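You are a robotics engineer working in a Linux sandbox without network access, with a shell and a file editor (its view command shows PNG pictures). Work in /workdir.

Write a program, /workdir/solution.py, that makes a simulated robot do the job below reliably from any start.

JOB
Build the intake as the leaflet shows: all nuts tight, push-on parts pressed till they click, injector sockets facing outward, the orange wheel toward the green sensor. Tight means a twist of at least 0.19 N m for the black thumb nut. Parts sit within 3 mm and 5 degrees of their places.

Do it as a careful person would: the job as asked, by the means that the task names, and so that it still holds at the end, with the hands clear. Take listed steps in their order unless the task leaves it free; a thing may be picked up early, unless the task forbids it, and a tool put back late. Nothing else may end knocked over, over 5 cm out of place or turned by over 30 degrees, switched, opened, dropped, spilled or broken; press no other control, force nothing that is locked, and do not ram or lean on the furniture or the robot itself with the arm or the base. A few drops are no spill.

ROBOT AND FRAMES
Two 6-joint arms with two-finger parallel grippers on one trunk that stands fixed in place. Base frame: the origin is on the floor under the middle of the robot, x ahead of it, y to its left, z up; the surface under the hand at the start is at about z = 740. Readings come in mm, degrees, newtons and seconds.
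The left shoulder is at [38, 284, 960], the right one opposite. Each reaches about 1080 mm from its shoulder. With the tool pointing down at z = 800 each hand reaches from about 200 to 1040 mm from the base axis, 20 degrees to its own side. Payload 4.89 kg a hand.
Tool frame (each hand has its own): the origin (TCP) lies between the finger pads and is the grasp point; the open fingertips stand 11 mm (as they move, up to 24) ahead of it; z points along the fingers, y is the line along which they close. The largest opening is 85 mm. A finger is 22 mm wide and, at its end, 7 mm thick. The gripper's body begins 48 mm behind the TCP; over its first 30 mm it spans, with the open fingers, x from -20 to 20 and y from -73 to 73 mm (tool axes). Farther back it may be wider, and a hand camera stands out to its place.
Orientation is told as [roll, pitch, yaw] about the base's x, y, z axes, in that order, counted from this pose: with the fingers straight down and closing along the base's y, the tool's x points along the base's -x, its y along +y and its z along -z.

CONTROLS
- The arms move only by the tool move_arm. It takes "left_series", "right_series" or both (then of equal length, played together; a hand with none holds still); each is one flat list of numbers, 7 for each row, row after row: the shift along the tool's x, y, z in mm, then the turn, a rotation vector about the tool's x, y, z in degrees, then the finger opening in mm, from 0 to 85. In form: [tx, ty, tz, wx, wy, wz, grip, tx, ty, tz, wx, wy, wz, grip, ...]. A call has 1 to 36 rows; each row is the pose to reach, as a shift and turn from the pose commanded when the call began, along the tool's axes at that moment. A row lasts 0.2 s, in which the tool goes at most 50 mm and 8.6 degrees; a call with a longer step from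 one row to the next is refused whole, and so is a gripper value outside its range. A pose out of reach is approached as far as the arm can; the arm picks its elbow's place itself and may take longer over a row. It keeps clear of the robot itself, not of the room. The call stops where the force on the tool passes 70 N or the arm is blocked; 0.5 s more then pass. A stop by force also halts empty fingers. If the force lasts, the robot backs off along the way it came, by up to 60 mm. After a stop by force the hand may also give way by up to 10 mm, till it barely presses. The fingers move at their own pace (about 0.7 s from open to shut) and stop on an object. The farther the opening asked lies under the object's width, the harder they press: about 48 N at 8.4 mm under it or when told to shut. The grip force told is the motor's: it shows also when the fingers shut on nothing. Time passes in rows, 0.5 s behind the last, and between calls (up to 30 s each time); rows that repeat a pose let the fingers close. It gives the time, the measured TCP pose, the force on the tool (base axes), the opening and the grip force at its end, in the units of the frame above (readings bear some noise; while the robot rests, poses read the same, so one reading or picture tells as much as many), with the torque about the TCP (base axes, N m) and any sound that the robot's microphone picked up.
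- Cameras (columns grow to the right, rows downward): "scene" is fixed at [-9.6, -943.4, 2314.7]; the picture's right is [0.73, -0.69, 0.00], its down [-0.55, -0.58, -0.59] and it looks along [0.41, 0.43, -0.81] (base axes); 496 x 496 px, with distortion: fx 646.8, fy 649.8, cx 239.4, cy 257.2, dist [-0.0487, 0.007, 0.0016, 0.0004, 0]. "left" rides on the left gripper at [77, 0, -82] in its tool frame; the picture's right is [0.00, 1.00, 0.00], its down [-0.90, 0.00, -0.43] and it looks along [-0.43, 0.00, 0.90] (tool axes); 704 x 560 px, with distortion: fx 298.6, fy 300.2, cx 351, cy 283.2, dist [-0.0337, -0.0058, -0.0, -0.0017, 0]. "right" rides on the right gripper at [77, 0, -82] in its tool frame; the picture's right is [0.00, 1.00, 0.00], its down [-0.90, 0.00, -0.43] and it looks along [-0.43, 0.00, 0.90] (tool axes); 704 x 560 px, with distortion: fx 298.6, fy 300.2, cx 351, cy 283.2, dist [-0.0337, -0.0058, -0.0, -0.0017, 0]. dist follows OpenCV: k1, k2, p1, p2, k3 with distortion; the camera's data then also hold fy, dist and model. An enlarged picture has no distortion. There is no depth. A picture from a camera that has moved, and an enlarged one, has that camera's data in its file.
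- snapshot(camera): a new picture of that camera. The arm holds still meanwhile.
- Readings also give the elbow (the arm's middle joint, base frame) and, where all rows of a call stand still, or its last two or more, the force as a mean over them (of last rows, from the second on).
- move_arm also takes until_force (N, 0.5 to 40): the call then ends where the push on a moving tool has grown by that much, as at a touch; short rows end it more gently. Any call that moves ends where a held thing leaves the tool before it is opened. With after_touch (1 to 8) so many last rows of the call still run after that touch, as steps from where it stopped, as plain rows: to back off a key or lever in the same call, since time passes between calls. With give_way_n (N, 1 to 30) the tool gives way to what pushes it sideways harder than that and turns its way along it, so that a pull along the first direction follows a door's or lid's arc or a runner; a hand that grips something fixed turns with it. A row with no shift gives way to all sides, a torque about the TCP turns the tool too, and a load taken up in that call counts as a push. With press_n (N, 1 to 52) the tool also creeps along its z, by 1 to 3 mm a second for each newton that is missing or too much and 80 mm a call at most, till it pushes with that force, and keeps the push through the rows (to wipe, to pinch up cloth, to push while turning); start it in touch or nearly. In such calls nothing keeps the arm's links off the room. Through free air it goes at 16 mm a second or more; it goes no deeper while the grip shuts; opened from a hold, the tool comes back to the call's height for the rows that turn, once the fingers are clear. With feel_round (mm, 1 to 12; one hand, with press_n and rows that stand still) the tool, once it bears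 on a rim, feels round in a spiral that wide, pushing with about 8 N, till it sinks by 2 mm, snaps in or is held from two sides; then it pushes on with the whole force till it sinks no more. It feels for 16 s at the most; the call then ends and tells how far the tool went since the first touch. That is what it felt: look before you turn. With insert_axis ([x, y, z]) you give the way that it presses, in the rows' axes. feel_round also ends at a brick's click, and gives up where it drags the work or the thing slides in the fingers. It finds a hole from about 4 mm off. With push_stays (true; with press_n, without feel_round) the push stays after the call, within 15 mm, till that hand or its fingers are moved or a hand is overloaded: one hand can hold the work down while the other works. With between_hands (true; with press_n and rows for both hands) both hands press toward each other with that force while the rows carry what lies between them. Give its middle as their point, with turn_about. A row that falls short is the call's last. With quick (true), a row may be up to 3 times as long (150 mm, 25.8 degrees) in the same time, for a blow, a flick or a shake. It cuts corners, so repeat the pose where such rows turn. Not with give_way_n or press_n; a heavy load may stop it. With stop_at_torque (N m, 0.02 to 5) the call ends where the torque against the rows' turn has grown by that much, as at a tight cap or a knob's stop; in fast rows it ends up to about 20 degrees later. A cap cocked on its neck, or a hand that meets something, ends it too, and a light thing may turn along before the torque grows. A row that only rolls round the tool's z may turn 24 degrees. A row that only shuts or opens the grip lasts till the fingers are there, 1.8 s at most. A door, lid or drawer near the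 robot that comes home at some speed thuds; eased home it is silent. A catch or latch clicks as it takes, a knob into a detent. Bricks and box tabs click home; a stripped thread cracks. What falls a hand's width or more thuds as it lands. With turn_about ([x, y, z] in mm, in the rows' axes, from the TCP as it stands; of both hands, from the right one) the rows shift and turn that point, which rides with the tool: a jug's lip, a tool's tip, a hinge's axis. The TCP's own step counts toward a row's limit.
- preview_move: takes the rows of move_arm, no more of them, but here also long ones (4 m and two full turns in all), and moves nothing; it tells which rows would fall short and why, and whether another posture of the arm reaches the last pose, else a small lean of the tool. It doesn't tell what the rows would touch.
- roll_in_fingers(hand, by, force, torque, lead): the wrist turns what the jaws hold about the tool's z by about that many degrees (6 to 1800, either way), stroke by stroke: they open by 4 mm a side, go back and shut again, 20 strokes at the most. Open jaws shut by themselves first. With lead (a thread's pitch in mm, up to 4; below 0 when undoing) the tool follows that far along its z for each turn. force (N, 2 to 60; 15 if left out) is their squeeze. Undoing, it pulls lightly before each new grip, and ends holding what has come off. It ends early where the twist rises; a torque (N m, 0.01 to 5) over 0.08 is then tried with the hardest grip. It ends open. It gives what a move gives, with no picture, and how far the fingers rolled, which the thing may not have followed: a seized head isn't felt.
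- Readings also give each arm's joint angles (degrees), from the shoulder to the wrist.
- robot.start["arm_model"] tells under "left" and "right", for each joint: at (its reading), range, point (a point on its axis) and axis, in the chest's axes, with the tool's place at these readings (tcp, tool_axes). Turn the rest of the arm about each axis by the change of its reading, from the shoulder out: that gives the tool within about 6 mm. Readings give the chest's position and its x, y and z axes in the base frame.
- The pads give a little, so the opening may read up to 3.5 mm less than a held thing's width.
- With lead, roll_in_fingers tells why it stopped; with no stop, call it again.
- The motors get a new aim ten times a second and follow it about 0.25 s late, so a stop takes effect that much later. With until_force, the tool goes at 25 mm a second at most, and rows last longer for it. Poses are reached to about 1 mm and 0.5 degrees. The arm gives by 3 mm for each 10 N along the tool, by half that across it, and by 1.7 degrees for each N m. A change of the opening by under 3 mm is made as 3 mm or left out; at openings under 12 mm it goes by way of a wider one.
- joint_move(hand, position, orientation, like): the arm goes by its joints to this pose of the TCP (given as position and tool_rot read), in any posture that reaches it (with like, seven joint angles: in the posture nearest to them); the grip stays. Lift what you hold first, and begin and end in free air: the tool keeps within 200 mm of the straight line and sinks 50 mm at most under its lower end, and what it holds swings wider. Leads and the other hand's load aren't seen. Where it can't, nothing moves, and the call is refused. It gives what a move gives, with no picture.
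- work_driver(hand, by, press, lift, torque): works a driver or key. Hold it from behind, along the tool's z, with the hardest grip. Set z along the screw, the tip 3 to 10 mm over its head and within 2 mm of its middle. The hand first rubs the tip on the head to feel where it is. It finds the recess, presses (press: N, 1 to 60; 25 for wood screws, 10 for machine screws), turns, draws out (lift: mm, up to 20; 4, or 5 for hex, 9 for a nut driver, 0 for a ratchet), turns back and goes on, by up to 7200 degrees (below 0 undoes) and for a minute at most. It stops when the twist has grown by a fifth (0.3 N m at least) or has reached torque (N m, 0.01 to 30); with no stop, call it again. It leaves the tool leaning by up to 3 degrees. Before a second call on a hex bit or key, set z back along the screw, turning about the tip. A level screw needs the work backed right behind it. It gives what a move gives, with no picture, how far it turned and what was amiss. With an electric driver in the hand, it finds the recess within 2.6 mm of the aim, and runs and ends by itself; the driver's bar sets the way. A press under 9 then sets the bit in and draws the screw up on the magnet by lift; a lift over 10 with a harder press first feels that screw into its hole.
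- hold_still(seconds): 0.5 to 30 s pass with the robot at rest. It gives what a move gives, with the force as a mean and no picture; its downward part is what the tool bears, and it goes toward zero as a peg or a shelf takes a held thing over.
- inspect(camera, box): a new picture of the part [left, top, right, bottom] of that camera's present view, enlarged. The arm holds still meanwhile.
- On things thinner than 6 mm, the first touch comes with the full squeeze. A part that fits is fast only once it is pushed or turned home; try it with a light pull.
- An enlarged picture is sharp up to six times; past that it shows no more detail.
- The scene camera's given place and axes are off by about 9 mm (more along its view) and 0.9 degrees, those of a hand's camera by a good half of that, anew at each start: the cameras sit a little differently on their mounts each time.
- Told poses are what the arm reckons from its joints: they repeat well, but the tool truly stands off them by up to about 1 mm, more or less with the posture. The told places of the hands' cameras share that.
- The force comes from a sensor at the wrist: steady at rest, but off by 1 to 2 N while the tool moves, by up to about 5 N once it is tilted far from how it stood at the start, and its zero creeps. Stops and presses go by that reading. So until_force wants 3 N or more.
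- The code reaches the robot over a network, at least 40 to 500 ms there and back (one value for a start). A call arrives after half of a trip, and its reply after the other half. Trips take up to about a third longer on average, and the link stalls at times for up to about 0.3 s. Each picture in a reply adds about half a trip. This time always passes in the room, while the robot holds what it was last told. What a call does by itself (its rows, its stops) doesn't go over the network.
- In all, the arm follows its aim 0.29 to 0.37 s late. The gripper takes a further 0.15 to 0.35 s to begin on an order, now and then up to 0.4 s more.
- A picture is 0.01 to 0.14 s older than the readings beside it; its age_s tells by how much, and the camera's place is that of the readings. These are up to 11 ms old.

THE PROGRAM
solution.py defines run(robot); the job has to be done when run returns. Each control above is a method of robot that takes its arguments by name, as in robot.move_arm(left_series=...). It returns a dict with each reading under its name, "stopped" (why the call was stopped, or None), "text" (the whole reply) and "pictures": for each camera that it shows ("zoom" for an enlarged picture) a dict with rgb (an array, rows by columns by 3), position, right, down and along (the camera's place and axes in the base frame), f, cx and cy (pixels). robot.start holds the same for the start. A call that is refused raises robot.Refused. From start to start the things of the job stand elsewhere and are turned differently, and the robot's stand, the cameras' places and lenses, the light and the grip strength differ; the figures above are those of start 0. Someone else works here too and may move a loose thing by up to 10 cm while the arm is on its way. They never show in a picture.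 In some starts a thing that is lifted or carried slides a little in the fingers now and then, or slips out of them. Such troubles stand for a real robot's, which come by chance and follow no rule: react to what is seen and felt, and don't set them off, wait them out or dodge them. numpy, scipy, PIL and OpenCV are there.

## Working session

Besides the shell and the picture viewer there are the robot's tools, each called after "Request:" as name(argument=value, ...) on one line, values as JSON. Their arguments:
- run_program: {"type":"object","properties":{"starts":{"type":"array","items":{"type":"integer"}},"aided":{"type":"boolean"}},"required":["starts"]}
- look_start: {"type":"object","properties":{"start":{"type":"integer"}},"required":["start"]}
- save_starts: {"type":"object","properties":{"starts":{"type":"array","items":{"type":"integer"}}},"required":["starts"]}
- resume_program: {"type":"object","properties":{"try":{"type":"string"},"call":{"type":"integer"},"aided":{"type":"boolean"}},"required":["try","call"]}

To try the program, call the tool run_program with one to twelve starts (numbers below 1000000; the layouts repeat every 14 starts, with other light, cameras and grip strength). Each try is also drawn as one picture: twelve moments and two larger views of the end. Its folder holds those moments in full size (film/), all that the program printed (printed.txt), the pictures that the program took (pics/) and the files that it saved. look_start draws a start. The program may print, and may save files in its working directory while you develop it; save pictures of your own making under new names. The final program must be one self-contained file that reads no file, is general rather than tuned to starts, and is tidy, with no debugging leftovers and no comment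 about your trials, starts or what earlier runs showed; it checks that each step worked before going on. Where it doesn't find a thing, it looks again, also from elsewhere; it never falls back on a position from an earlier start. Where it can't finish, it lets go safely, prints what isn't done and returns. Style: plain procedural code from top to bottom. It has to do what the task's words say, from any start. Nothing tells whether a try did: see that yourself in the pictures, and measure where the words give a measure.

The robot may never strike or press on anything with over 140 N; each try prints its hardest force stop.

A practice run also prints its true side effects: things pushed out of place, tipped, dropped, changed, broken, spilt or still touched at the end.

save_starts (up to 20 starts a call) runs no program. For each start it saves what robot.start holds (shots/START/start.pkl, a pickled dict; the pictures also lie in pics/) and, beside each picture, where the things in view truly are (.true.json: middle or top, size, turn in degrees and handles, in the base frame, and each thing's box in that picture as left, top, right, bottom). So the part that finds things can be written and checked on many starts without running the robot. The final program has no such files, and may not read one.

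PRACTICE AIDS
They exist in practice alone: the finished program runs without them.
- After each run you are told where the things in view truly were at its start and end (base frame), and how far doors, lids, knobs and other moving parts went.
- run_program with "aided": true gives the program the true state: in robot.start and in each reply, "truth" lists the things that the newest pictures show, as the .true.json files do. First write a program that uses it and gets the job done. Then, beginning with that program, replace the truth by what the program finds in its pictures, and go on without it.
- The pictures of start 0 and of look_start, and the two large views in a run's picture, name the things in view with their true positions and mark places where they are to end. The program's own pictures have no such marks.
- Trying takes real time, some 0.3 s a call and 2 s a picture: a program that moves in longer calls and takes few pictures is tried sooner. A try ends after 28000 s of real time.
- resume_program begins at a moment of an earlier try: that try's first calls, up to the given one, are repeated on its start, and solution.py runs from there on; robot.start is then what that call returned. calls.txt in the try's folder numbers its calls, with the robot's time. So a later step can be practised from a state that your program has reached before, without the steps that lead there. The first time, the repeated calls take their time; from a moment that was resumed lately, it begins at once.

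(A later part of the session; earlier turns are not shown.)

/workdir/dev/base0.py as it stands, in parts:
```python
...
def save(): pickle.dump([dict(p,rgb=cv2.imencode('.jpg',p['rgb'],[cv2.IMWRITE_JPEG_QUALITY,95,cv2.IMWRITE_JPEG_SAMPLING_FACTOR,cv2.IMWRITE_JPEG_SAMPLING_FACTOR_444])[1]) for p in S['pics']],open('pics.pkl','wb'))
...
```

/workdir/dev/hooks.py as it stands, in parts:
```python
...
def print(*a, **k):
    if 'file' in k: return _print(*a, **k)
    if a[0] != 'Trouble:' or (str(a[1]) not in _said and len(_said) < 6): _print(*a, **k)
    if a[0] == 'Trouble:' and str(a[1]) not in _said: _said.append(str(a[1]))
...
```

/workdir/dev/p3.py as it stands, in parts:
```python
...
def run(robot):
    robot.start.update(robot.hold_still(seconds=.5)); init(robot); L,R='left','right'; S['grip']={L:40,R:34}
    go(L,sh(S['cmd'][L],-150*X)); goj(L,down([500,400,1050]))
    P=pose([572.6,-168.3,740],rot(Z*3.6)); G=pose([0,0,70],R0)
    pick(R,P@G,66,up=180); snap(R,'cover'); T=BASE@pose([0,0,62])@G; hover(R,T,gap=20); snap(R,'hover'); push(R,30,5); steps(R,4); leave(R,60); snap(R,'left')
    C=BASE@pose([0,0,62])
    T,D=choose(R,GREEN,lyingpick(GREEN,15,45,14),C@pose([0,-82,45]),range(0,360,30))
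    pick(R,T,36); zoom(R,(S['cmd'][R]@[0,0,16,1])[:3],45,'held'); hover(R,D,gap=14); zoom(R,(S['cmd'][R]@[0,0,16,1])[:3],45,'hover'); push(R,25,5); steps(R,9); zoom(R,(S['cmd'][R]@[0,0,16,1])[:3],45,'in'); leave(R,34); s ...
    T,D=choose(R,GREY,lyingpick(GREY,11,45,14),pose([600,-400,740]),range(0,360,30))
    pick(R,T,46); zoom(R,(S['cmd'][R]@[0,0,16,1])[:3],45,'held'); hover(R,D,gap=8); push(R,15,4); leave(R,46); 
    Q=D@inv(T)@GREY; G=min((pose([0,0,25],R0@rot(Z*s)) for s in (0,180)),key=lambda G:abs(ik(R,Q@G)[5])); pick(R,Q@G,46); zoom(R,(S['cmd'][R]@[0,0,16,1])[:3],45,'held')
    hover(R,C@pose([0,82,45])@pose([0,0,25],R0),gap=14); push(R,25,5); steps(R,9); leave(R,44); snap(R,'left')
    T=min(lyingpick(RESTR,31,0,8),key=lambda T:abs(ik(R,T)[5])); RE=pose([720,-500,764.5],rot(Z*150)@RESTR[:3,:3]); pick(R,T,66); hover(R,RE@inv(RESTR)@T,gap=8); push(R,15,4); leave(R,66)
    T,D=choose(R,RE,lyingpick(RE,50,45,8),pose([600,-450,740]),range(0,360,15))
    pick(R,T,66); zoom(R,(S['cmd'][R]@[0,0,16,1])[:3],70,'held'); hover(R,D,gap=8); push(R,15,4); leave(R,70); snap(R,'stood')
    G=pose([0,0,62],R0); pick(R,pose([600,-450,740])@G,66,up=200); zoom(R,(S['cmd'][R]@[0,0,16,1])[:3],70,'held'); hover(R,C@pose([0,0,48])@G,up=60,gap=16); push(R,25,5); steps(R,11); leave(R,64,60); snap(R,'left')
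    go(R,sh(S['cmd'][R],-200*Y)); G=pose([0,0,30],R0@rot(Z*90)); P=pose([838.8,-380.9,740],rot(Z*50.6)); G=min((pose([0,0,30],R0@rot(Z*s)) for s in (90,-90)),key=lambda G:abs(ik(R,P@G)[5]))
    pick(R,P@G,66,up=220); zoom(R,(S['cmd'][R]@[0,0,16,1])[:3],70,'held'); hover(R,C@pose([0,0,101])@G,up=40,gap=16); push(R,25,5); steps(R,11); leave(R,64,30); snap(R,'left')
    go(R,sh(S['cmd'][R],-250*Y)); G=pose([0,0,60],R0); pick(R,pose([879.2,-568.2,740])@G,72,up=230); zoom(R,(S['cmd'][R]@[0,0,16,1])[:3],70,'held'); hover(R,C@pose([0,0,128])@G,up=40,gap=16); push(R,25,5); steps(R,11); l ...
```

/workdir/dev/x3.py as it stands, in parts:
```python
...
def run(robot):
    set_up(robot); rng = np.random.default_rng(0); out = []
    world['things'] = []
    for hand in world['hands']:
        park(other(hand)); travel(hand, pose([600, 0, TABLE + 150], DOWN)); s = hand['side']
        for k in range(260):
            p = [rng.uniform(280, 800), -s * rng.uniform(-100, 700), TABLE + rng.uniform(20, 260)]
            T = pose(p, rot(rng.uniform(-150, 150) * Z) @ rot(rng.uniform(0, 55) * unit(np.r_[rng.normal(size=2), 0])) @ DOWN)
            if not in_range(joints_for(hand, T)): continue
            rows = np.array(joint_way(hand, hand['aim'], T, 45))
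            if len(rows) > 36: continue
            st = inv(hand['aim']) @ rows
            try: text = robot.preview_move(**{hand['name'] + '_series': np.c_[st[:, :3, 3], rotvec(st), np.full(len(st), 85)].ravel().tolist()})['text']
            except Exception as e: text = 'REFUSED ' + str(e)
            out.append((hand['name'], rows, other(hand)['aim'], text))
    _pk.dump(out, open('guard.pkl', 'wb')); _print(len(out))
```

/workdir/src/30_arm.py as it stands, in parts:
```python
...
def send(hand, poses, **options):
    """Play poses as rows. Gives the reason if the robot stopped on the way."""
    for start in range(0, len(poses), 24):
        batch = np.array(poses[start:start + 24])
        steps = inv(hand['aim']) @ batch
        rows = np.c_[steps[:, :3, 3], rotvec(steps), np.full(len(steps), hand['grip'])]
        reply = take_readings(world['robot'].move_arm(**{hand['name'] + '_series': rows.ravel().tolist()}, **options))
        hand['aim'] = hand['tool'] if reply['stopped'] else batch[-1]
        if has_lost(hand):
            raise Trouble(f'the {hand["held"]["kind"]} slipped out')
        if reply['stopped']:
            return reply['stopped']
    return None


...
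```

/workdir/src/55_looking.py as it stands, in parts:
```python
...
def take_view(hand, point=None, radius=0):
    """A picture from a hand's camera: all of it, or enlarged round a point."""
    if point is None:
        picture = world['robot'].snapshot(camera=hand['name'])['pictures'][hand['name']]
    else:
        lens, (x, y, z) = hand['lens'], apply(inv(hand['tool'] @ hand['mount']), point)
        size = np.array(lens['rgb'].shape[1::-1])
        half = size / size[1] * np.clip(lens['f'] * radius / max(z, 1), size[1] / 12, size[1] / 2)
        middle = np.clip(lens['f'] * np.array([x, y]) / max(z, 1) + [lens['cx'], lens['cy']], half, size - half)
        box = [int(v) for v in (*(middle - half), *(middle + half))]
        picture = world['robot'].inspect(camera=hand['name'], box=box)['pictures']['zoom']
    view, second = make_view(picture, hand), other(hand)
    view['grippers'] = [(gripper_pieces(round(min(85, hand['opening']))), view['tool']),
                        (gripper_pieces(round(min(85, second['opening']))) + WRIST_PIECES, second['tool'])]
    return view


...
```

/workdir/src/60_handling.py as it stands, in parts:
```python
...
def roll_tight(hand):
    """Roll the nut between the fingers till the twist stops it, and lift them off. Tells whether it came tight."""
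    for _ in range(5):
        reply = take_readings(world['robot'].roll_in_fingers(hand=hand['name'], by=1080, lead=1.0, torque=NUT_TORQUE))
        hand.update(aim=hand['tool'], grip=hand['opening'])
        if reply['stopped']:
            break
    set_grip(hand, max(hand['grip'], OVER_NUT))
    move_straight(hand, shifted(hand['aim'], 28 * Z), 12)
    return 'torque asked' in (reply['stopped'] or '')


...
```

```bash
cd /workdir && awk '{printf "%s:%d:%s ", $1,$2,$4} END {print ""}' runs/047_start96/calls.txt | sed 's/move_arm/m/g; s/snapshot/S/g; s/inspect/I/g; s/roll_in_fingers/ROLL/g; s/preview_move/p/g; s/hold_still/h/g; s/joint_move/JM/g' | fold -w 220
```

```text
1:2:m 2:2:I 3:6:m 4:6:I 5:9:m 6:10:I 7:13:m 8:13:I 9:17:m 10:19:m 11:20:S 12:23:m 13:23:S 14:27:m 15:27:S 16:31:m 17:31:S 18:33:m 19:37:m 20:38:S 21:41:m 22:41:S 23:45:m 24:46:S 25:49:m 26:49:S 27:68:m 28:73:m 29:74:S 30
:80:m 31:85:m 32:86:S 33:88:m 34:89:S 35:122:m 36:127:m 37:131:m 38:132:S 39:133:I 40:137:m 41:137:I 42:140:m 43:143:m 44:144:m 45:149:m 46:149:I 47:152:m 48:157:m 49:159:m 50:160:I 51:161:m 52:164:m 53:167:m 54:169:m 55
:172:m 56:177:m 57:183:m 58:184:m 59:185:I 60:186:S 61:188:m 62:188:I 63:189:S 64:191:m 65:193:m 66:194:m 67:196:m 68:197:m 69:199:m 70:200:m 71:202:m 72:204:m 73:206:m 74:208:m 75:208:I 76:213:m 77:220:m 78:221:m 79:224
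:m 80:225:S 81:226:I 82:230:m 83:231:I 84:233:m 85:236:m 86:238:m 87:243:m 88:243:I 89:246:m 90:251:m 91:253:m 92:254:I 93:256:m 94:258:m 95:261:m 96:263:m 97:266:m 98:270:m 99:276:m 100:277:m 101:278:I 102:279:S 103:280
:m 104:283:m 105:284:m 106:286:m 107:287:m 108:288:m 109:290:m 110:292:m 111:294:m 112:294:I 113:299:m 114:305:m 115:308:m 116:309:S 117:310:I 118:314:m 119:314:I 120:317:m 121:320:m 122:321:m 123:326:m 124:327:I 125:329
:m 126:335:m 127:337:m 128:337:I 129:339:m 130:342:m 131:344:m 132:347:m 133:349:m 134:353:m 135:359:m 136:361:m 137:361:I 138:362:S 139:364:m 140:365:I 141:366:S 142:367:m 143:370:m 144:371:m 145:373:m 146:374:m 147:375
:m 148:377:m 149:379:m 150:380:m 151:381:m 152:383:m 153:385:m 154:387:m 155:388:I 156:392:m 157:397:m 158:401:m 159:402:S 160:402:I 161:411:m 162:413:m 163:413:I 164:416:m 165:418:m 166:420:m 167:426:m 168:426:I 169:429
:m 170:434:m 171:437:m 172:437:I 173:439:m 174:442:m 175:444:m 176:447:m 177:449:m 178:453:m 179:459:m 180:461:m 181:461:I 182:462:S 183:464:m 184:466:m 185:467:m 186:469:m 187:470:m 188:472:m 189:473:m 190:475:m 191:476
:m 192:478:m 193:479:m 194:482:m 195:484:m 196:484:I 197:487:m 198:493:m 199:497:m 200:498:S 201:498:I 202:503:m 203:504:I 204:506:m 205:509:m 206:511:m 207:516:m 208:517:I 209:518:S 210:519:m 211:522:m 212:523:m 213:524
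:m 214:526:m 215:527:m 216:529:m 217:532:m 218:534:m 219:534:I 220:546:m 221:551:m 222:551:S 223:552:I 224:557:m 225:558:I 226:560:m 227:563:m 228:565:m 229:571:m 230:572:m 231:573:I 232:574:S 233:575:m 234:577:m 235:583
:m 236:584:m 237:586:m 238:588:m 239:590:m 240:654:ROLL 241:716:ROLL 242:739:ROLL 243:741:m 244:742:I 245:755:m 246:756:S 247:757:I 248:762:m 249:762:I 250:765:m 251:768:m 252:769:m 253:776:m 254:778:m 255:778:I 256:779:
S 257:781:m 258:783:m 259:788:m 260:790:m 261:791:m 262:794:m 263:797:m 264:861:ROLL 265:922:ROLL 266:946:ROLL 267:948:m 268:949:I 269:953:m 270:959:m 271:960:m 272:964:m 273:964:S 274:965:I 275:969:m 276:969:I 277:971:m
 278:974:m 279:976:m 280:982:m 281:985:m 282:985:I 283:987:S 284:988:m 285:991:m 286:992:m 287:994:m 288:995:m 289:996:m 290:998:m 291:1000:m 292:1002:m 293:1003:I 294:1008:m 295:1009:S 296:1009:I 297:1013:m 298:1014:I 2
99:1016:m 300:1019:m 301:1021:m 302:1027:m 303:1029:m 304:1029:I 305:1030:S 306:1032:m 307:1034:m 308:1036:m 309:1037:m 310:1039:m 311:1040:m 312:1042:m 313:1044:m 314:1046:m 315:1047:I 316:1050:m 317:1050:S 318:1051:I 3
19:1055:m 320:1055:I 321:1058:m 322:1061:m 323:1062:m 324:1067:m 325:1067:I 326:1068:S 327:1070:m 328:1072:m 329:1073:m 330:1074:m 331:1076:m 332:1077:m 333:1079:m 334:1080:m 335:1082:m 336:1084:m 337:1086:m 338:1086:I 3
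39:1089:m 340:1093:m 341:1093:S 342:1094:I 343:1098:m 344:1099:I 345:1101:m 346:1104:m 347:1106:m 348:1110:m 349:1111:I 350:1112:S 351:1113:m 352:1116:m 353:1117:m 354:1119:m 355:1120:m 356:1122:m 357:1124:m 358:1126:m 3
59:1126:I 360:1130:m 361:1133:m 362:1133:S 363:1134:I 364:1137:m 365:1138:I 366:1140:m 367:1143:m 368:1145:m 369:1151:m 370:1151:I 371:1152:S 372:1154:m 373:1156:m 374:1157:m 375:1159:m 376:1160:m 377:1162:m 378:1163:m 3
79:1165:m 380:1165:I 381:1174:m 382:1179:m 383:1183:m 384:1184:S 385:1185:I 386:1189:m 387:1189:I 388:1192:m 389:1195:m 390:1196:m 391:1201:m 392:1202:I 393:1203:S 394:1204:m 395:1206:m 396:1212:m 397:1214:m 398:1215:m 3
99:1218:m 400:1220:m 401:1284:ROLL 402:1346:ROLL 403:1370:ROLL 404:1372:m 405:1373:I 406:1383:m 407:1389:m 408:1391:m 409:1391:S 410:1392:I 411:1405:m 412:1406:S 413:1406:I 414:1419:m 415:1420:S 416:1421:I 417:1425:m 418
:1425:S 419:1426:I 420:1438:m 421:1438:S 422:1439:I 423:1453:m 424:1454:S 425:1455:I 426:1467:m 427:1467:S 428:1468:I 429:1490:m 430:1496:m 431:1502:m 432:1503:m 433:1504:S 434:1504:I 435:1512:m 436:1514:m 437:1514:S 438
:1515:I 439:1529:m 440:1530:m 441:1532:m 442:1538:m 443:1540:m 444:1541:I 445:1543:m 446:1546:m 447:1548:m 448:1554:m 449:1557:m 450:1557:S 451:1558:I 452:1560:m 453:1563:m 454:1565:m 455:1567:m 456:1569:m 457:1572:m 458
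:1577:m 459:1583:m 460:1585:m 461:1586:S 462:1587:I 463:1591:m 464:1592:I 465:1594:m 466:1597:m 467:1599:m 468:1605:m 469:1609:m 470:1609:I 471:1610:S 472:1612:m 473:1614:m 474:1619:m 475:1621:m 476:1622:m 477:1625:m 478
:1627:m 479:1690:ROLL 480:1753:ROLL 481:1778:ROLL 482:1779:m 483:1780:I 484:1783:m 485:1789:m 486:1791:m 487:1792:S 488:1793:I 489:1804:m 490:1805:S 491:1806:I 492:1820:m 493:1821:S 494:1821:I 495:1835:m 496:1836:S 497:1
837:I 498:1853:m 499:1853:S 500:1854:I 501:1870:m 502:1873:m 503:1873:S 504:1874:I 505:1889:m 506:1894:m 507:1897:m 508:1898:S 509:1903:m 510:1908:m 511:1911:m 512:1911:S 513:1924:m 514:1930:m 515:1930:S 516:1931:I 517:1
942:m 518:1943:S 519:1943:I 520:1959:m 521:1963:m 522:1964:S 523:1965:I 524:1978:m 525:1982:m 526:1982:S 527:1983:I 528:1993:m 529:1994:S 530:1995:I 531:2008:m 532:2013:m 533:2013:S 534:2014:I 535:2028:m 536:2031:m 537:2
031:S 538:2032:I 539:2047:m 540:2048:S 541:2048:I 542:2066:m 543:2066:S 544:2067:I 545:2081:m 546:2081:S 547:2082:I 548:2099:m 549:2101:m 550:2101:S 551:2102:I 552:2118:m 553:2118:S 554:2119:I 555:2135:m 556:2139:m 557:2
140:S 558:2145:m 559:2145:S 560:2160:m 561:2161:S 562:2161:I 563:2173:m 564:2174:S 565:2174:I 566:2189:m 567:2190:S 568:2191:I 569:2204:m 570:2207:m 571:2207:S 572:2208:I 573:2224:m 574:2226:m 575:2227:S 576:2227:I 577:2
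239:m 578:2239:S 579:2240:I 580:2253:m 581:2254:S 582:2255:I 583:2270:m 584:2271:S 585:2272:I 586:2287:m 587:2292:m 588:2293:S 589:2293:I 590:2309:m 591:2313:m 592:2313:S 593:2314:I 594:2334:m 595:2334:S 596:2335:I 597:2
349:m 598:2351:m 599:2352:S 600:2353:I 601:2369:m 602:2375:m 603:2375:S 604:2376:I 605:2402:m 606:2403:m 607:2404:S 608:2404:I 609:2416:m 610:2416:S 611:2417:I 612:2450:m 613:2450:S 614:2451:I 615:2462:m 616:2463:S 617:2
464:I 618:2478:m 619:2479:S 620:2484:m 621:2490:m 622:2490:S 623:2495:m 624:2501:m 625:2505:m 626:2506:S 627:2506:I 628:2515:m 629:2518:m 630:2519:I 631:2521:m 632:2524:m 633:2526:m 634:2532:m 635:2533:m 636:2533:S 637:2
534:I 638:2536:m 639:2540:m 640:2541:m 641:2544:m 642:2546:m 643:2548:m 644:2551:m 645:2551:S 646:2552:I 647:2555:m 648:2556:I 649:2558:m 650:2561:m 651:2563:m 652:2569:m 653:2572:m 654:2573:I 655:2574:S 656:2576:m 657:2
578:m 658:2579:m 659:2580:m 660:2582:m 661:2583:m 662:2585:m 663:2586:m 664:2589:m 665:2591:m 666:2591:I 667:2595:m 668:2601:m 669:2601:S 670:2602:I 671:2605:m 672:2606:I 673:2608:m 674:2611:m 675:2613:m 676:2619:m 677:2
619:S 678:2620:I 679:2622:m 680:2626:m 681:2627:m 682:2630:m 683:2631:m 684:2636:m 685:2636:S 686:2637:I 687:2640:m 688:2640:I 689:2643:m 690:2645:m 691:2647:m 692:2653:m 693:2653:I 694:2654:S 695:2656:m 696:2658:m 697:2
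659:m 698:2661:m 699:2662:m 700:2664:m 701:2665:m 702:2668:m 703:2670:m 704:2670:I 705:2675:m 706:2681:m 707:2682:m 708:2682:S 709:2683:I 710:2688:m 711:2689:I 712:2691:m 713:2694:m 714:2696:m 715:2701:m 716:2703:m 717:2
703:S 718:2704:I 719:2706:m 720:2710:m 721:2711:m 722:2714:m 723:2715:m 724:2718:m 725:2721:m 726:2722:S 727:2723:I 728:2726:m 729:2727:I 730:2729:m 731:2732:m 732:2733:m 733:2739:m 734:2742:m 735:2742:I 736:2743:S 737:2
745:m 738:2747:m 739:2748:m 740:2750:m 741:2751:m 742:2753:m 743:2754:m 744:2756:m 745:2758:m 746:2760:m 747:2760:I 748:2763:m 749:2767:m 750:2768:S 751:2769:I 752:2772:m 753:2773:I 754:2775:m 755:2778:m 756:2780:m 757:2
786:m 758:2787:m 759:2788:I 760:2789:S 761:2791:m 762:2792:m 763:2794:m 764:2795:m 765:2797:m 766:2798:m 767:2800:m 768:2801:m 769:2803:m 770:2804:m 771:2806:m 772:2809:m 773:2811:m 774:2811:I 775:2818:m 776:2818:S 777:2
819:I 778:2822:m 779:2822:I 780:2825:m 781:2828:m 782:2830:m 783:2836:m 784:2839:m 785:2840:I 786:2841:S 787:2843:m 788:2843:I 789:2844:S 790:2846:m 791:2847:m 792:2849:m 793:2850:m 794:2852:m 795:2853:m 796:2855:m 797:2
856:m 798:2858:m 799:2859:m 800:2861:m 801:2863:m 802:2864:I 803:2869:m 
```

```bash
cd /workdir && python - <<'P'
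import glob,os,json,re
fs=sorted(glob.glob('runs/047_start96/pics/*.png'),key=lambda f:int(os.path.basename(f).split('_')[0]))
print(len(fs))
print(' '.join(os.path.basename(f)[:-4] for f in fs[105:]))
print(open(fs[130][:-4]+'.json').read()[:900])
P
```

```text
258
442_zoom 443_left 457_zoom 461_right 462_zoom 464_right 465_zoom 467_right 468_zoom 470_right 471_zoom 473_right 474_zoom 477_right 478_zoom 480_right 481_zoom 486_right 487_zoom 490_right 491_zoom 498_zoom 504_left 505_zoom 515_right 516_zoom 518_zoom 524_zoom 525_right 539_zoom 543_right 544_zoom 546_right 547_zoom 549_right 550_zoom 552_right 553_zoom 556_right 557_zoom 560_right 561_zoom 565_left 569_right 572_left 573_zoom 575_left 576_zoom 580_right 581_zoom 584_right 585_zoom 587_right 588_zoom 591_right 592_zoom 595_right 596_zoom 598_right 599_zoom 602_right 603_zoom 605_right 606_zoom 609_right 610_zoom 612_right 613_zoom 616_right 618_right 620_right 621_zoom 623_right 624_zoom 627_right 628_zoom 631_right 632_zoom 635_right 636_zoom 638_right 639_zoom 641_right 642_zoom 644_right 645_zoom 648_right 649_zoom 653_right 654_zoom 656_right 657_zoom 660_right 661_zoom 664_right 665_zoom 668_right 669_zoom 671_right 672_zoom 675_right 676_zoom 678_right 679_zoom 681_right 684_left 688_right 689_zoom 692_zoom 698_right 699_zoom 707_right 708_zoom 710_zoom 716_zoom 717_right 729_zoom 732_right 733_zoom 735_zoom 740_right 741_zoom 748_right 749_zoom 751_zoom 756_zoom 757_right 767_zoom 771_right 772_zoom 774_zoom 780_right 781_zoom 790_right 791_zoom 793_zoom 799_zoom 800_right 811_zoom 814_right 815_zoom 817_zoom 823_zoom 824_right 838_zoom 840_right 841_zoom 843_zoom 849_zoom 850_right 852_zoom 853_right 867_zoom
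{"position": [623.5, 141.8, 916.1], "right": [-0.5044, 0.8635, 0.0011], "down": [0.7806, 0.4554, 0.4279], "along": [0.3691, 0.2167, -0.9038], "f": 1444.7, "cx": 358.9, "cy": 316.5, "age_s": 0.017}
```

```bash
cd /workdir && mkdir -p view && python - <<'P'
import glob,os,json
from PIL import Image,ImageDraw
fs=sorted(glob.glob('runs/047_start96/pics/*.png'),key=lambda f:int(os.path.basename(f).split('_')[0]))
def sheet(names,out,cols=6,w=320):
    h=int(w*560/704); rows=(len(names)+cols-1)//cols
    S=Image.new('RGB',(cols*w,rows*h))
    for i,f in enumerate(names):
        im=Image.open(f).convert('RGB').resize((w,h)); d=ImageDraw.Draw(im); d.rectangle((0,0,90,12),fill='black'); d.text((2,0),os.path.basename(f)[:-4],fill='yellow')
        S.paste(im,((i%cols)*w,(i//cols)*h))
    S.save(out)
n=lambda f:int(os.path.basename(f).split('_')[0])
sheet([f for f in fs if 461<=n(f)<=518],'view/s96_a.png')
sheet([f for f in fs if 543<=n(f)<=717 and 'zoom' in f][:36],'view/s96_b.png')
P
```

```text
(no output)
```

View /workdir/view/s96_a.png

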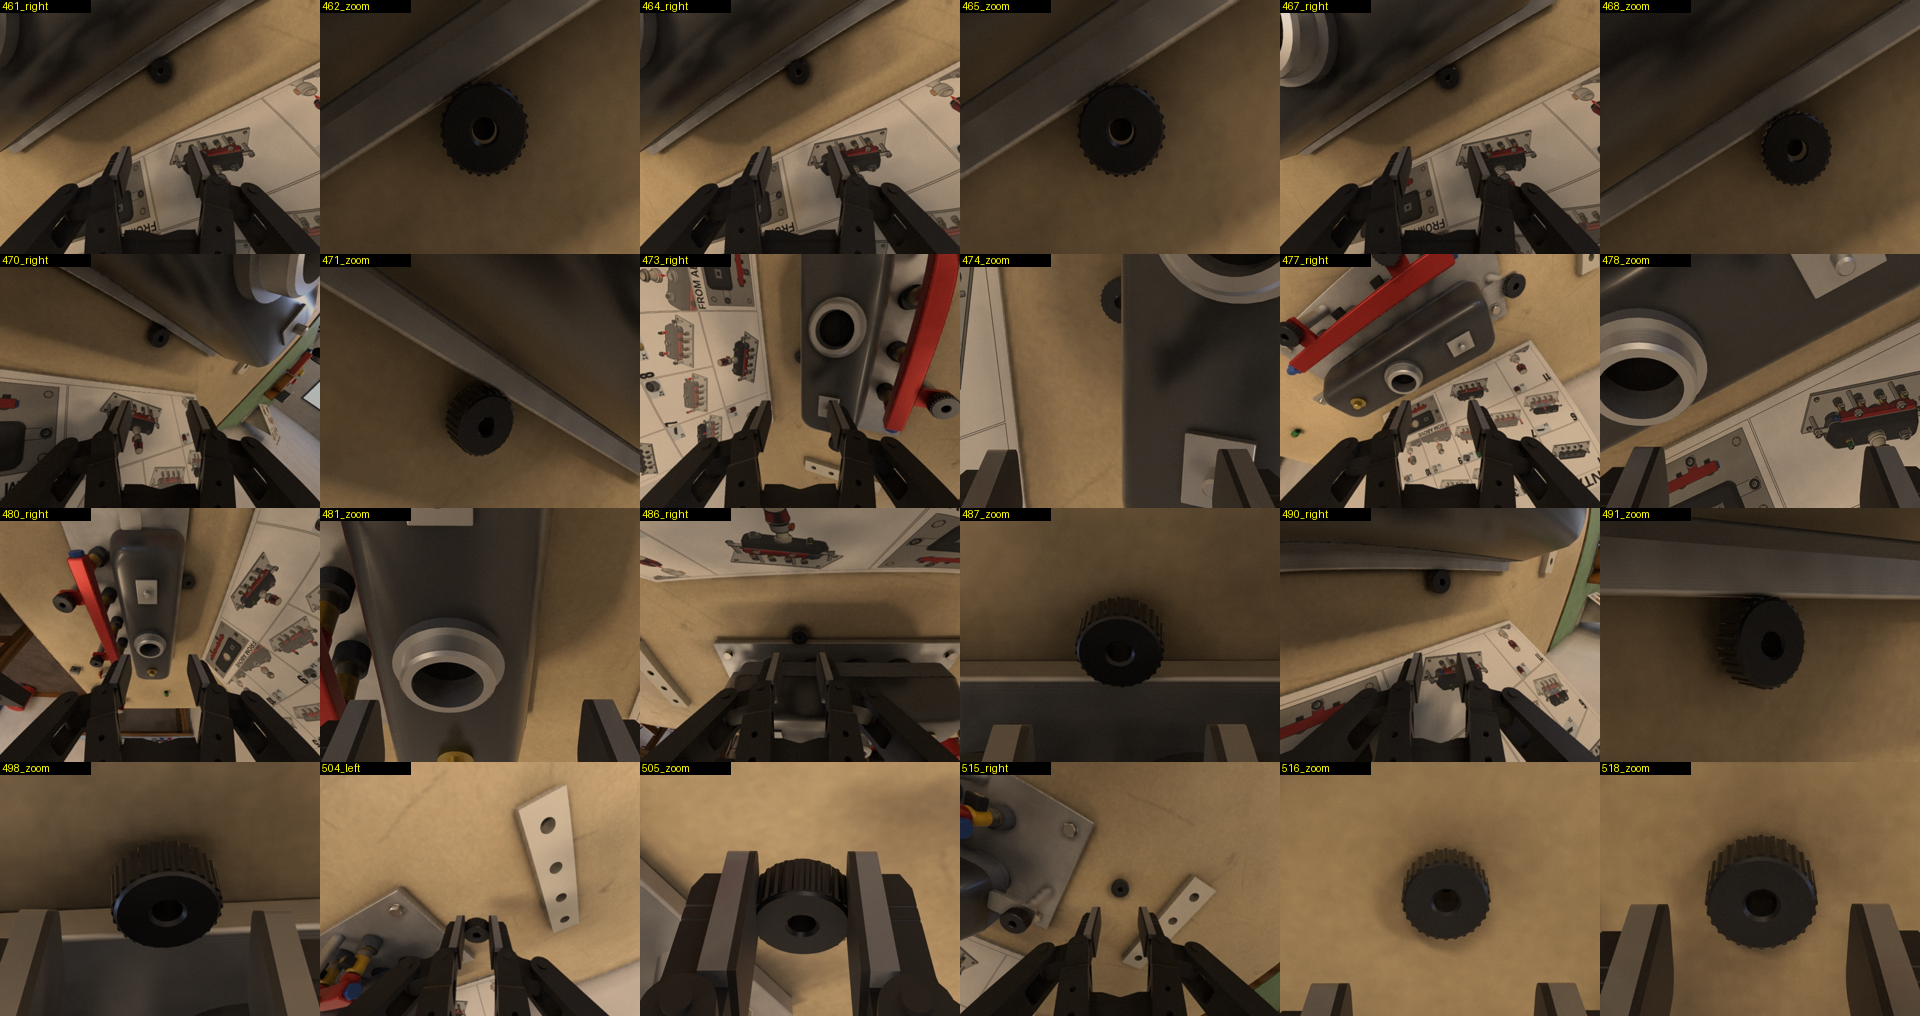

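View /workdir/view/s96_b.png

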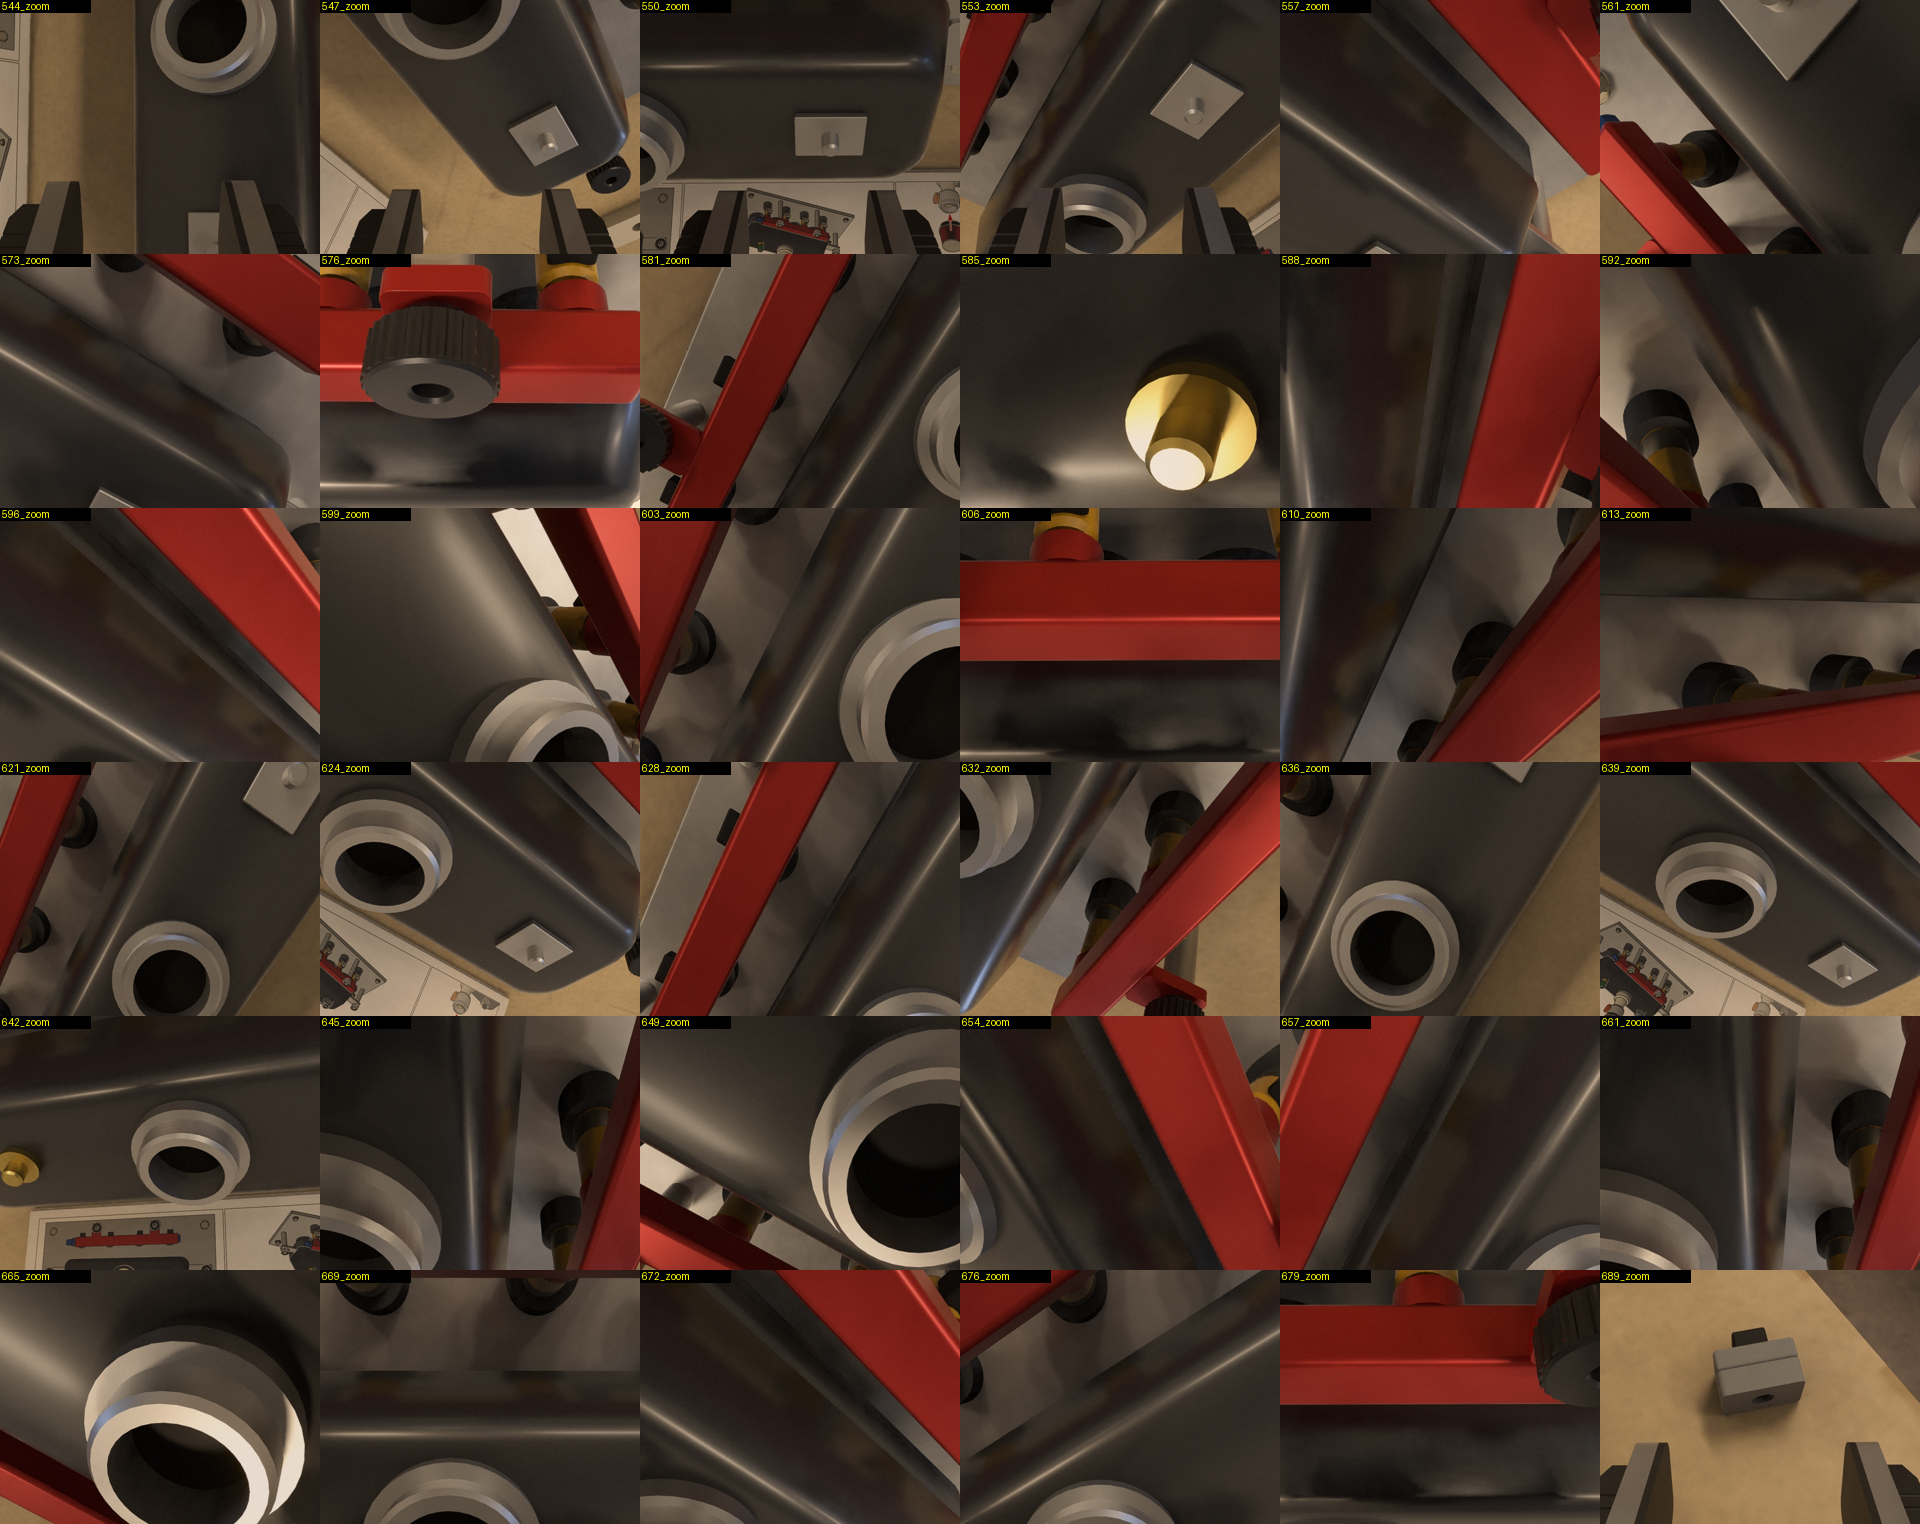

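```bash
cd /workdir && ls dev && cat dev/hooks.py && cat dev/sv.py && cat dev/ed.py
```

```text
Ts.pkl
ba.py
ba2.py
base0.py
cal3.py
cover.py
cover_old.py
data.py
dims.py
e1.py
e2.py
e3.py
ed.py
hooks.py
lib.py
lib_old.py
meas.py
mosaic.py
old_geometry.py
old_shapes.py
p0.py
p1.py
p2.py
p3.py
refcal.py
rep.py
show.py
showp.py
step.sh
sv.py
t_53.py
t_cal.py
t_cam.py
t_col.py
t_cov.py
t_cov2.py
t_cov3.py
t_cs.py
t_cyc.py
t_drag.py
t_e.py
t_far.py
t_far2.py
t_find.py
t_gs.py
t_guard.py
t_leaf.py
t_leaf5.py
t_lean.py
t_meet.py
t_nb.py
t_p3.py
t_p4.py
t_p5.py
t_perch.py
t_perch2.py
t_plan.py
t_seat.py
t_seat2.py
t_sh.py
t_spin.py
t_spots.py
t_spots_old.py
t_st.py
t_st2.py
t_stud.py
t_stud2.py
t_survey.py
t_told.py
t_way.py
tune.py
x1.py
x10.py
x2.py
x3.py
x4.py
x5.py
x6.py
x7.py
x8.py
x9.py

# ================= DEV HOOKS
import time as _time, pickle as _pk, os as _os, traceback as _tb, resource as _rs
np.set_printoptions(precision=1, suppress=True, linewidth=200)
_LIMIT = 3600; _GO_ON = False; _print = print; _said = []
def print(*a, **k):
    if 'file' in k: return _print(*a, **k)
    if a[0] != 'Trouble:' or (str(a[1]) not in _said and len(_said) < 6): _print(*a, **k)
    if a[0] == 'Trouble:' and str(a[1]) not in _said: _said.append(str(a[1]))
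_D = dict(n=0, clock=0, depth=0, step=0, stack=[], nv=0)
_LOG = open('log.txt', 'w'); _VF = open('views.pkl', 'wb')
def _log(*a): print('%4d %6.1f' % (_D['n'], _D['clock']), ' ' * _D['depth'], *a, file=_LOG, flush=True)
class _Stop(BaseException): pass
class _Rob:
    def __init__(s, r): s.r = r; s.start = r.start; s.Refused = r.Refused
    def __getattr__(s, name):
        def f(**k):
            try: r = getattr(s.r, name)(**k)
            except Exception as e: _log('REFUSED', name, e); raise
            _D['n'] += 1; _D['clock'] = r.get('clock', _D['clock'])
            ex = {a: b for a, b in r.items() if not a.startswith(('left', 'right', 'chest', 'stopped in', 'taken', 'stops so far')) and 'times; it' not in a and a not in ('text', 'clock', 'truth', 'pictures') and b is not None}
            if 'press' in _D['stack']: ex.pop('heard', 0)
            if ex and not (len(ex) == 1 and 'until_force' in k and 'changed by as much' in str(ex.get('stopped'))): _log('REPLY', name, ex)
            _D['reply'] = r
            if 'left the tool' in str(r.get('stopped')):
                n = 'left' if 'left hand' in r['stopped'] else 'right'; b = thing_of('base')['pose'][:3, 3]
                _log('SLIP', n, 'at', np.array(r[n + '_position']), 'rel base', np.array(r[n + '_position']) - b, 'pick', _D.get('pick'), 'w', r[n + '_gripper_width'], r[n + '_grip_force'], r.get('heard'), _D['stack'][-2:])
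            if _D['clock'] > _LIMIT: raise _Stop('time')
            if 'press' in _D['stack'] or 'start_thread' in _D['stack'] or name == 'roll_in_fingers':
                h = _D['hand']; n = h['name']; T = pose(r[n + '_position'], Rotation.from_euler('xyz', r[n + '_tool_rot'], degrees=True).as_matrix() @ DOWN) @ h['hold']
                d = (T - _D['seat'])[:3, 3] if 'press' not in _D['stack'] else np.array(r[n + '_position']) - _D['home'][:3, 3]; F = r[n + '_contact_force']
                if 'press' in _D['stack']: _D.setdefault('tr', []).append(('%.1f/%.0f' % (d[2], F[2])) + ('!' + r['heard'] if r.get('heard') else '')); _D['lat'] = max(_D.get('lat', (0,)), (norm(F[:2]), str(d[:2]), str(np.array(F[:2]))))
                else: _log('  .', d, 'F', np.array(F), 'M', r[n + '_moment'], 'w', r[n + '_gripper_width'])
            return r
        return f
_grip = set_grip
def set_grip(hand, o):
    _grip(hand, o)
    if 'grasp' in _D['stack']: _log('grip', o, '->', hand['opening'], 'force', _D['reply'][hand['name'] + '_grip_force'])
def _brief(x):
    if isinstance(x, dict): return x.get('name') or (x.get('kind') and '%s%s' % (x['kind'], centre_of(x).round())) or ('hold' in x and 'leg[%s w%.0f %s last=%s%s cost%.1f]' % (x['hand']['name'], x['width'], x.get('pick_room'), x.get('last'), ' H' * ('second' in x), x['cost'])) or 'dict'
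    if isinstance(x, np.ndarray): return str(x[:3, 3]) + 'l%.0f' % lean(x) if x.shape == (4, 4) else str(x) if x.size < 4 else 'arr'
    if isinstance(x, (list, tuple)): return '(' + ','.join(map(_brief, x)) + ')' if len(x) < 4 else 'n%d' % len(x)
    return '%.2f' % x if isinstance(x, float) else str(x)[:30]
def _wrap(name):
    g = globals()[name]
    def f(*a, **k):
        _log(name, *map(_brief, a)); _D['depth'] += 1; _D['stack'].append(name)
        if name == 'line_up': _D['hand'] = a[0]
        if name == 'tighten': _D['hand'], _D['seat'] = a[0], a[2]
        if name == 'press': _D['home'] = a[1]
        if name == 'grasp': _D['pick'] = (a[1]['kind'], a[2][:3, 3].round().tolist(), _D['clock'])
        try:
            r = g(*a, **k)
            if name == 'line_up': _D['seat'] = r
            if name == 'press': _log('PRESS', ' '.join(_D.pop('tr', [])), 'lat', *_D.pop('lat', (0,))[1:])
            if r is not None and name not in ('look_at_held', 'search_perched', 'plan_route', 'overview', 'views_of', 'go_and_see', 'line_up', 'insert'): _log('->', _brief(r))
            return r
        except Trouble as e:
            if not getattr(e, 'seen', 0): e.seen = 1; _log('TROUBLE', e)
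            raise
        finally: _D['depth'] -= 1; _D['stack'].pop()
    globals()[name] = f
for _n in 'calibrate survey look_for look_round check_doubtful lose examine move_aside work_free check_beneath drag plan_drag come_over pick_up search_perched grasp put_down hand_over line_up press press_on_top start_thread tighten nearest_hold insert is_seated lay_aside route_for look_at_held'.split():
    if _n in globals(): _wrap(_n)
for _n in globals().get('_MORE', '').split(): _wrap(_n)
def _things(): return [{k: v for k, v in t.items() if k not in ('patches', 'drawn')} for t in world['things']]
_take = take_view
def take_view(hand, *a, **k):
    v = _take(hand, *a, **k); v['id'] = _D['n']; o = other(hand)
    _pk.dump(dict(id=v['id'], rgb=cv2.imencode('.jpg', v['rgb'], [1, 93, cv2.IMWRITE_JPEG_SAMPLING_FACTOR, cv2.IMWRITE_JPEG_SAMPLING_FACTOR_444])[1], f=v['f'], centre=v['centre'], camera=v['camera'], tool=v['tool'], opening=hand['opening'], other=(o['opening'], o['tool']),
                  things=_things(), stack=list(_D['stack']), hold=hand.get('hold'), held=hand['held'] and hand['held']['kind'], table=world.get('table'), wood=world['wood'], truth=_D['reply'].get('truth'), step=_D['step']), _VF); _VF.flush()
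    return v
_fit = fit_edges
def fit_edges(m, expected, views, give, *a, **k):
    T, q = _fit(m, expected, views, give, *a, **k); top = _D['stack'][-1] if _D['stack'] else ''
    if top not in ('survey', 'look_for') and '_search' not in _D['stack'] and views:
        kind = next((n for n in PIECES if model(n)['solids'] is m['solids']), 'pads'); R = views[0]['tool'][:3, :3] if top in ('look_at_held', 'hand_over') else np.eye(3)
        _log('fit', kind, 'v', [v.get('id') for v in views], 'q%.2f' % q, (apply(T, m['centre']) - apply(expected, m['centre'])) @ R, rotvec(T @ inv(expected)) @ R)
        _pk.dump(dict(fit=kind, ids=[v.get('id') for v in views], T=T, expected=expected, q=q, top=top, give=give), _VF)
    return T, q
_search = ranked
def ranked(kind, *a, **k):
    _D['stack'].append('_search')
    try: r = _search(kind, *a, **k)
    finally: _D['stack'].pop()
    _log('search', kind, [v.get('id') for v in a[1]][-3:], len(r), ' '.join('%.2f(%.2f)@%.0f,%.0f,%.0f/%.0f' % (x[0], x[1], *apply(x[2], model(kind)['centre']), angle(x[2][:3, 2], Z)) for x in r[:5])); return r
_do = do_next_step
def do_next_step():
    a = steps_left()[0]; i = _D['step'] = STEPS.index(a); _log('=== STEP', i, a[0], 'cpu %.0f' % _time.process_time())
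    if not _os.path.exists('ck%d.pkl' % i):
        _pk.dump(dict(n=_D['n'], things=_things(), table=world['table'], wood=world['wood'], hands=[{k: v for k, v in h.items() if k not in ('lens',)} | dict(lens={k: (v if k != 'rgb' else np.zeros(v.shape[:2] + (0,))) for k, v in h['lens'].items()}) for h in world['hands']]), open('ck%d.pkl' % i, 'wb'))
    if i > _STOP: raise _Stop('stop')
    return _do()
_keep = keep_trying
def keep_trying(action, *a):
    def logged(*a):
        try: return action(*a)
        except Trouble as e:
            if not getattr(e, 'seen', 0): _log('TROUBLE', e)
            raise
        except Exception: _log('Error', _tb.format_exc()); raise
    ok = _keep(logged, *a)
    if not ok: _log('FAILED', _D['step']); print('FAILED', _D['step'])
    return ok
_run = run
def run(robot):
    global set_up, get_ready
    rob = _Rob(robot); steps = list(STEPS)
    if _RESUME:
        c = _pk.load(open('/workdir/runs/%s/ck%d.pkl' % _RESUME, 'rb')); _D['n'] = c['n']
        def set_up(r): world.update({'robot': r, 'lost': {}, 'searches in vain': {}, 'bad spots': [], 'clicks': 0}, **{k: c[k] for k in ('things', 'table', 'wood', 'hands')}); [t.setdefault('tries', 0) for t in world['things']]; [(h.setdefault('unreached', []), h.setdefault('told mount', CAMERA)) for h in world['hands']]
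        def get_ready():
            if c.get('fresh'):
                world['lost'] = c.get('lost', {}); take_readings(robot.start)
                for h in world['hands']: h.update(aim=h['tool'], grip=h['opening'], held=None)
            for s in steps[:_RESUME[1]]:
                min((t for t in world['things'] if t['kind'] == s[0]), key=lambda t: norm(t['pose'][:3, 3] - apply(thing_of(s[1])['pose'], s[2])))['step'] = s
    try: _run(rob)
    except _Stop: pass
    except Exception: _log(_tb.format_exc()); print(_tb.format_exc()[-700:])
    _log('END cpu %.0f rss %d' % (_time.process_time(), _rs.getrusage(0).ru_maxrss / 1024))
# usage: sv.py run id... : show views with the fits / known things drawn
exec(open('/workdir/dev/lib.py').read())
def stream(run):
    f=open(glob.glob('/workdir/runs/%s*/views.pkl'%run)[0],'rb'); V={}; F=[]
    while True:
        try: r=pickle.load(f)
        except Exception: break
        if 'fit' in r: F.append(r)
        else: V[r['id']]=r
    return V,F
def getview(V,i):
    v=dict(V[i]); v['rgb']=cv2.imdecode(v['rgb'],1); world['wood']=v['wood']; world['table']=v['table']; world['things']=v['things']
    v['grippers']=[(gripper_pieces(round(min(85,v['opening']))),v['tool']),(gripper_pieces(round(min(85,v['other'][0])))+WRIST_PIECES,v['other'][1])]
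    return v
if __name__=='__main__':
    V,F=stream(sys.argv[1]); ims=[]
    for a in sys.argv[2:]:
        i=int(a.rstrip('rk')); v=getview(V,i); im=bright(v['rgb'],.7)
        if a[-1]=='k': im=overlay(v,[t for t in v['things'] if not t.get('hand')])
        elif a[-1]!='r':
            for f in F:
                if i in f['ids'] and f['fit']!='pads': last=f; draw(im,v,model(f['fit']),f['T'],r=9)
        cv2.putText(im,a,(5,20),0,.7,(255,0,255),2); s=min(1,560/im.shape[1]) if len(sys.argv)>4 else 1
        ims.append(cv2.resize(im,None,fx=s,fy=s,interpolation=cv2.INTER_AREA))
    sheet(ims,min(3,len(ims)) if len(ims)!=4 else 2)
def sub(f,a,b):
    f='/workdir/'+f; s=open(f).read(); assert s.count(a)==1,(f,a,s.count(a)); open(f,'w').write(s.replace(a,b))
def func(f,name,new):
    import re
    f='/workdir/'+f; s=open(f).read(); m=re.search(r'^def %s\(.*?(?=^\S|\Z)'%name,s,re.S|re.M); assert m,name
    tail=m.group(0)[len(m.group(0).rstrip('\n')):]
    open(f,'w').write(s[:m.start()]+(new.strip('\n')+tail if new else '')+s[m.end():])
```

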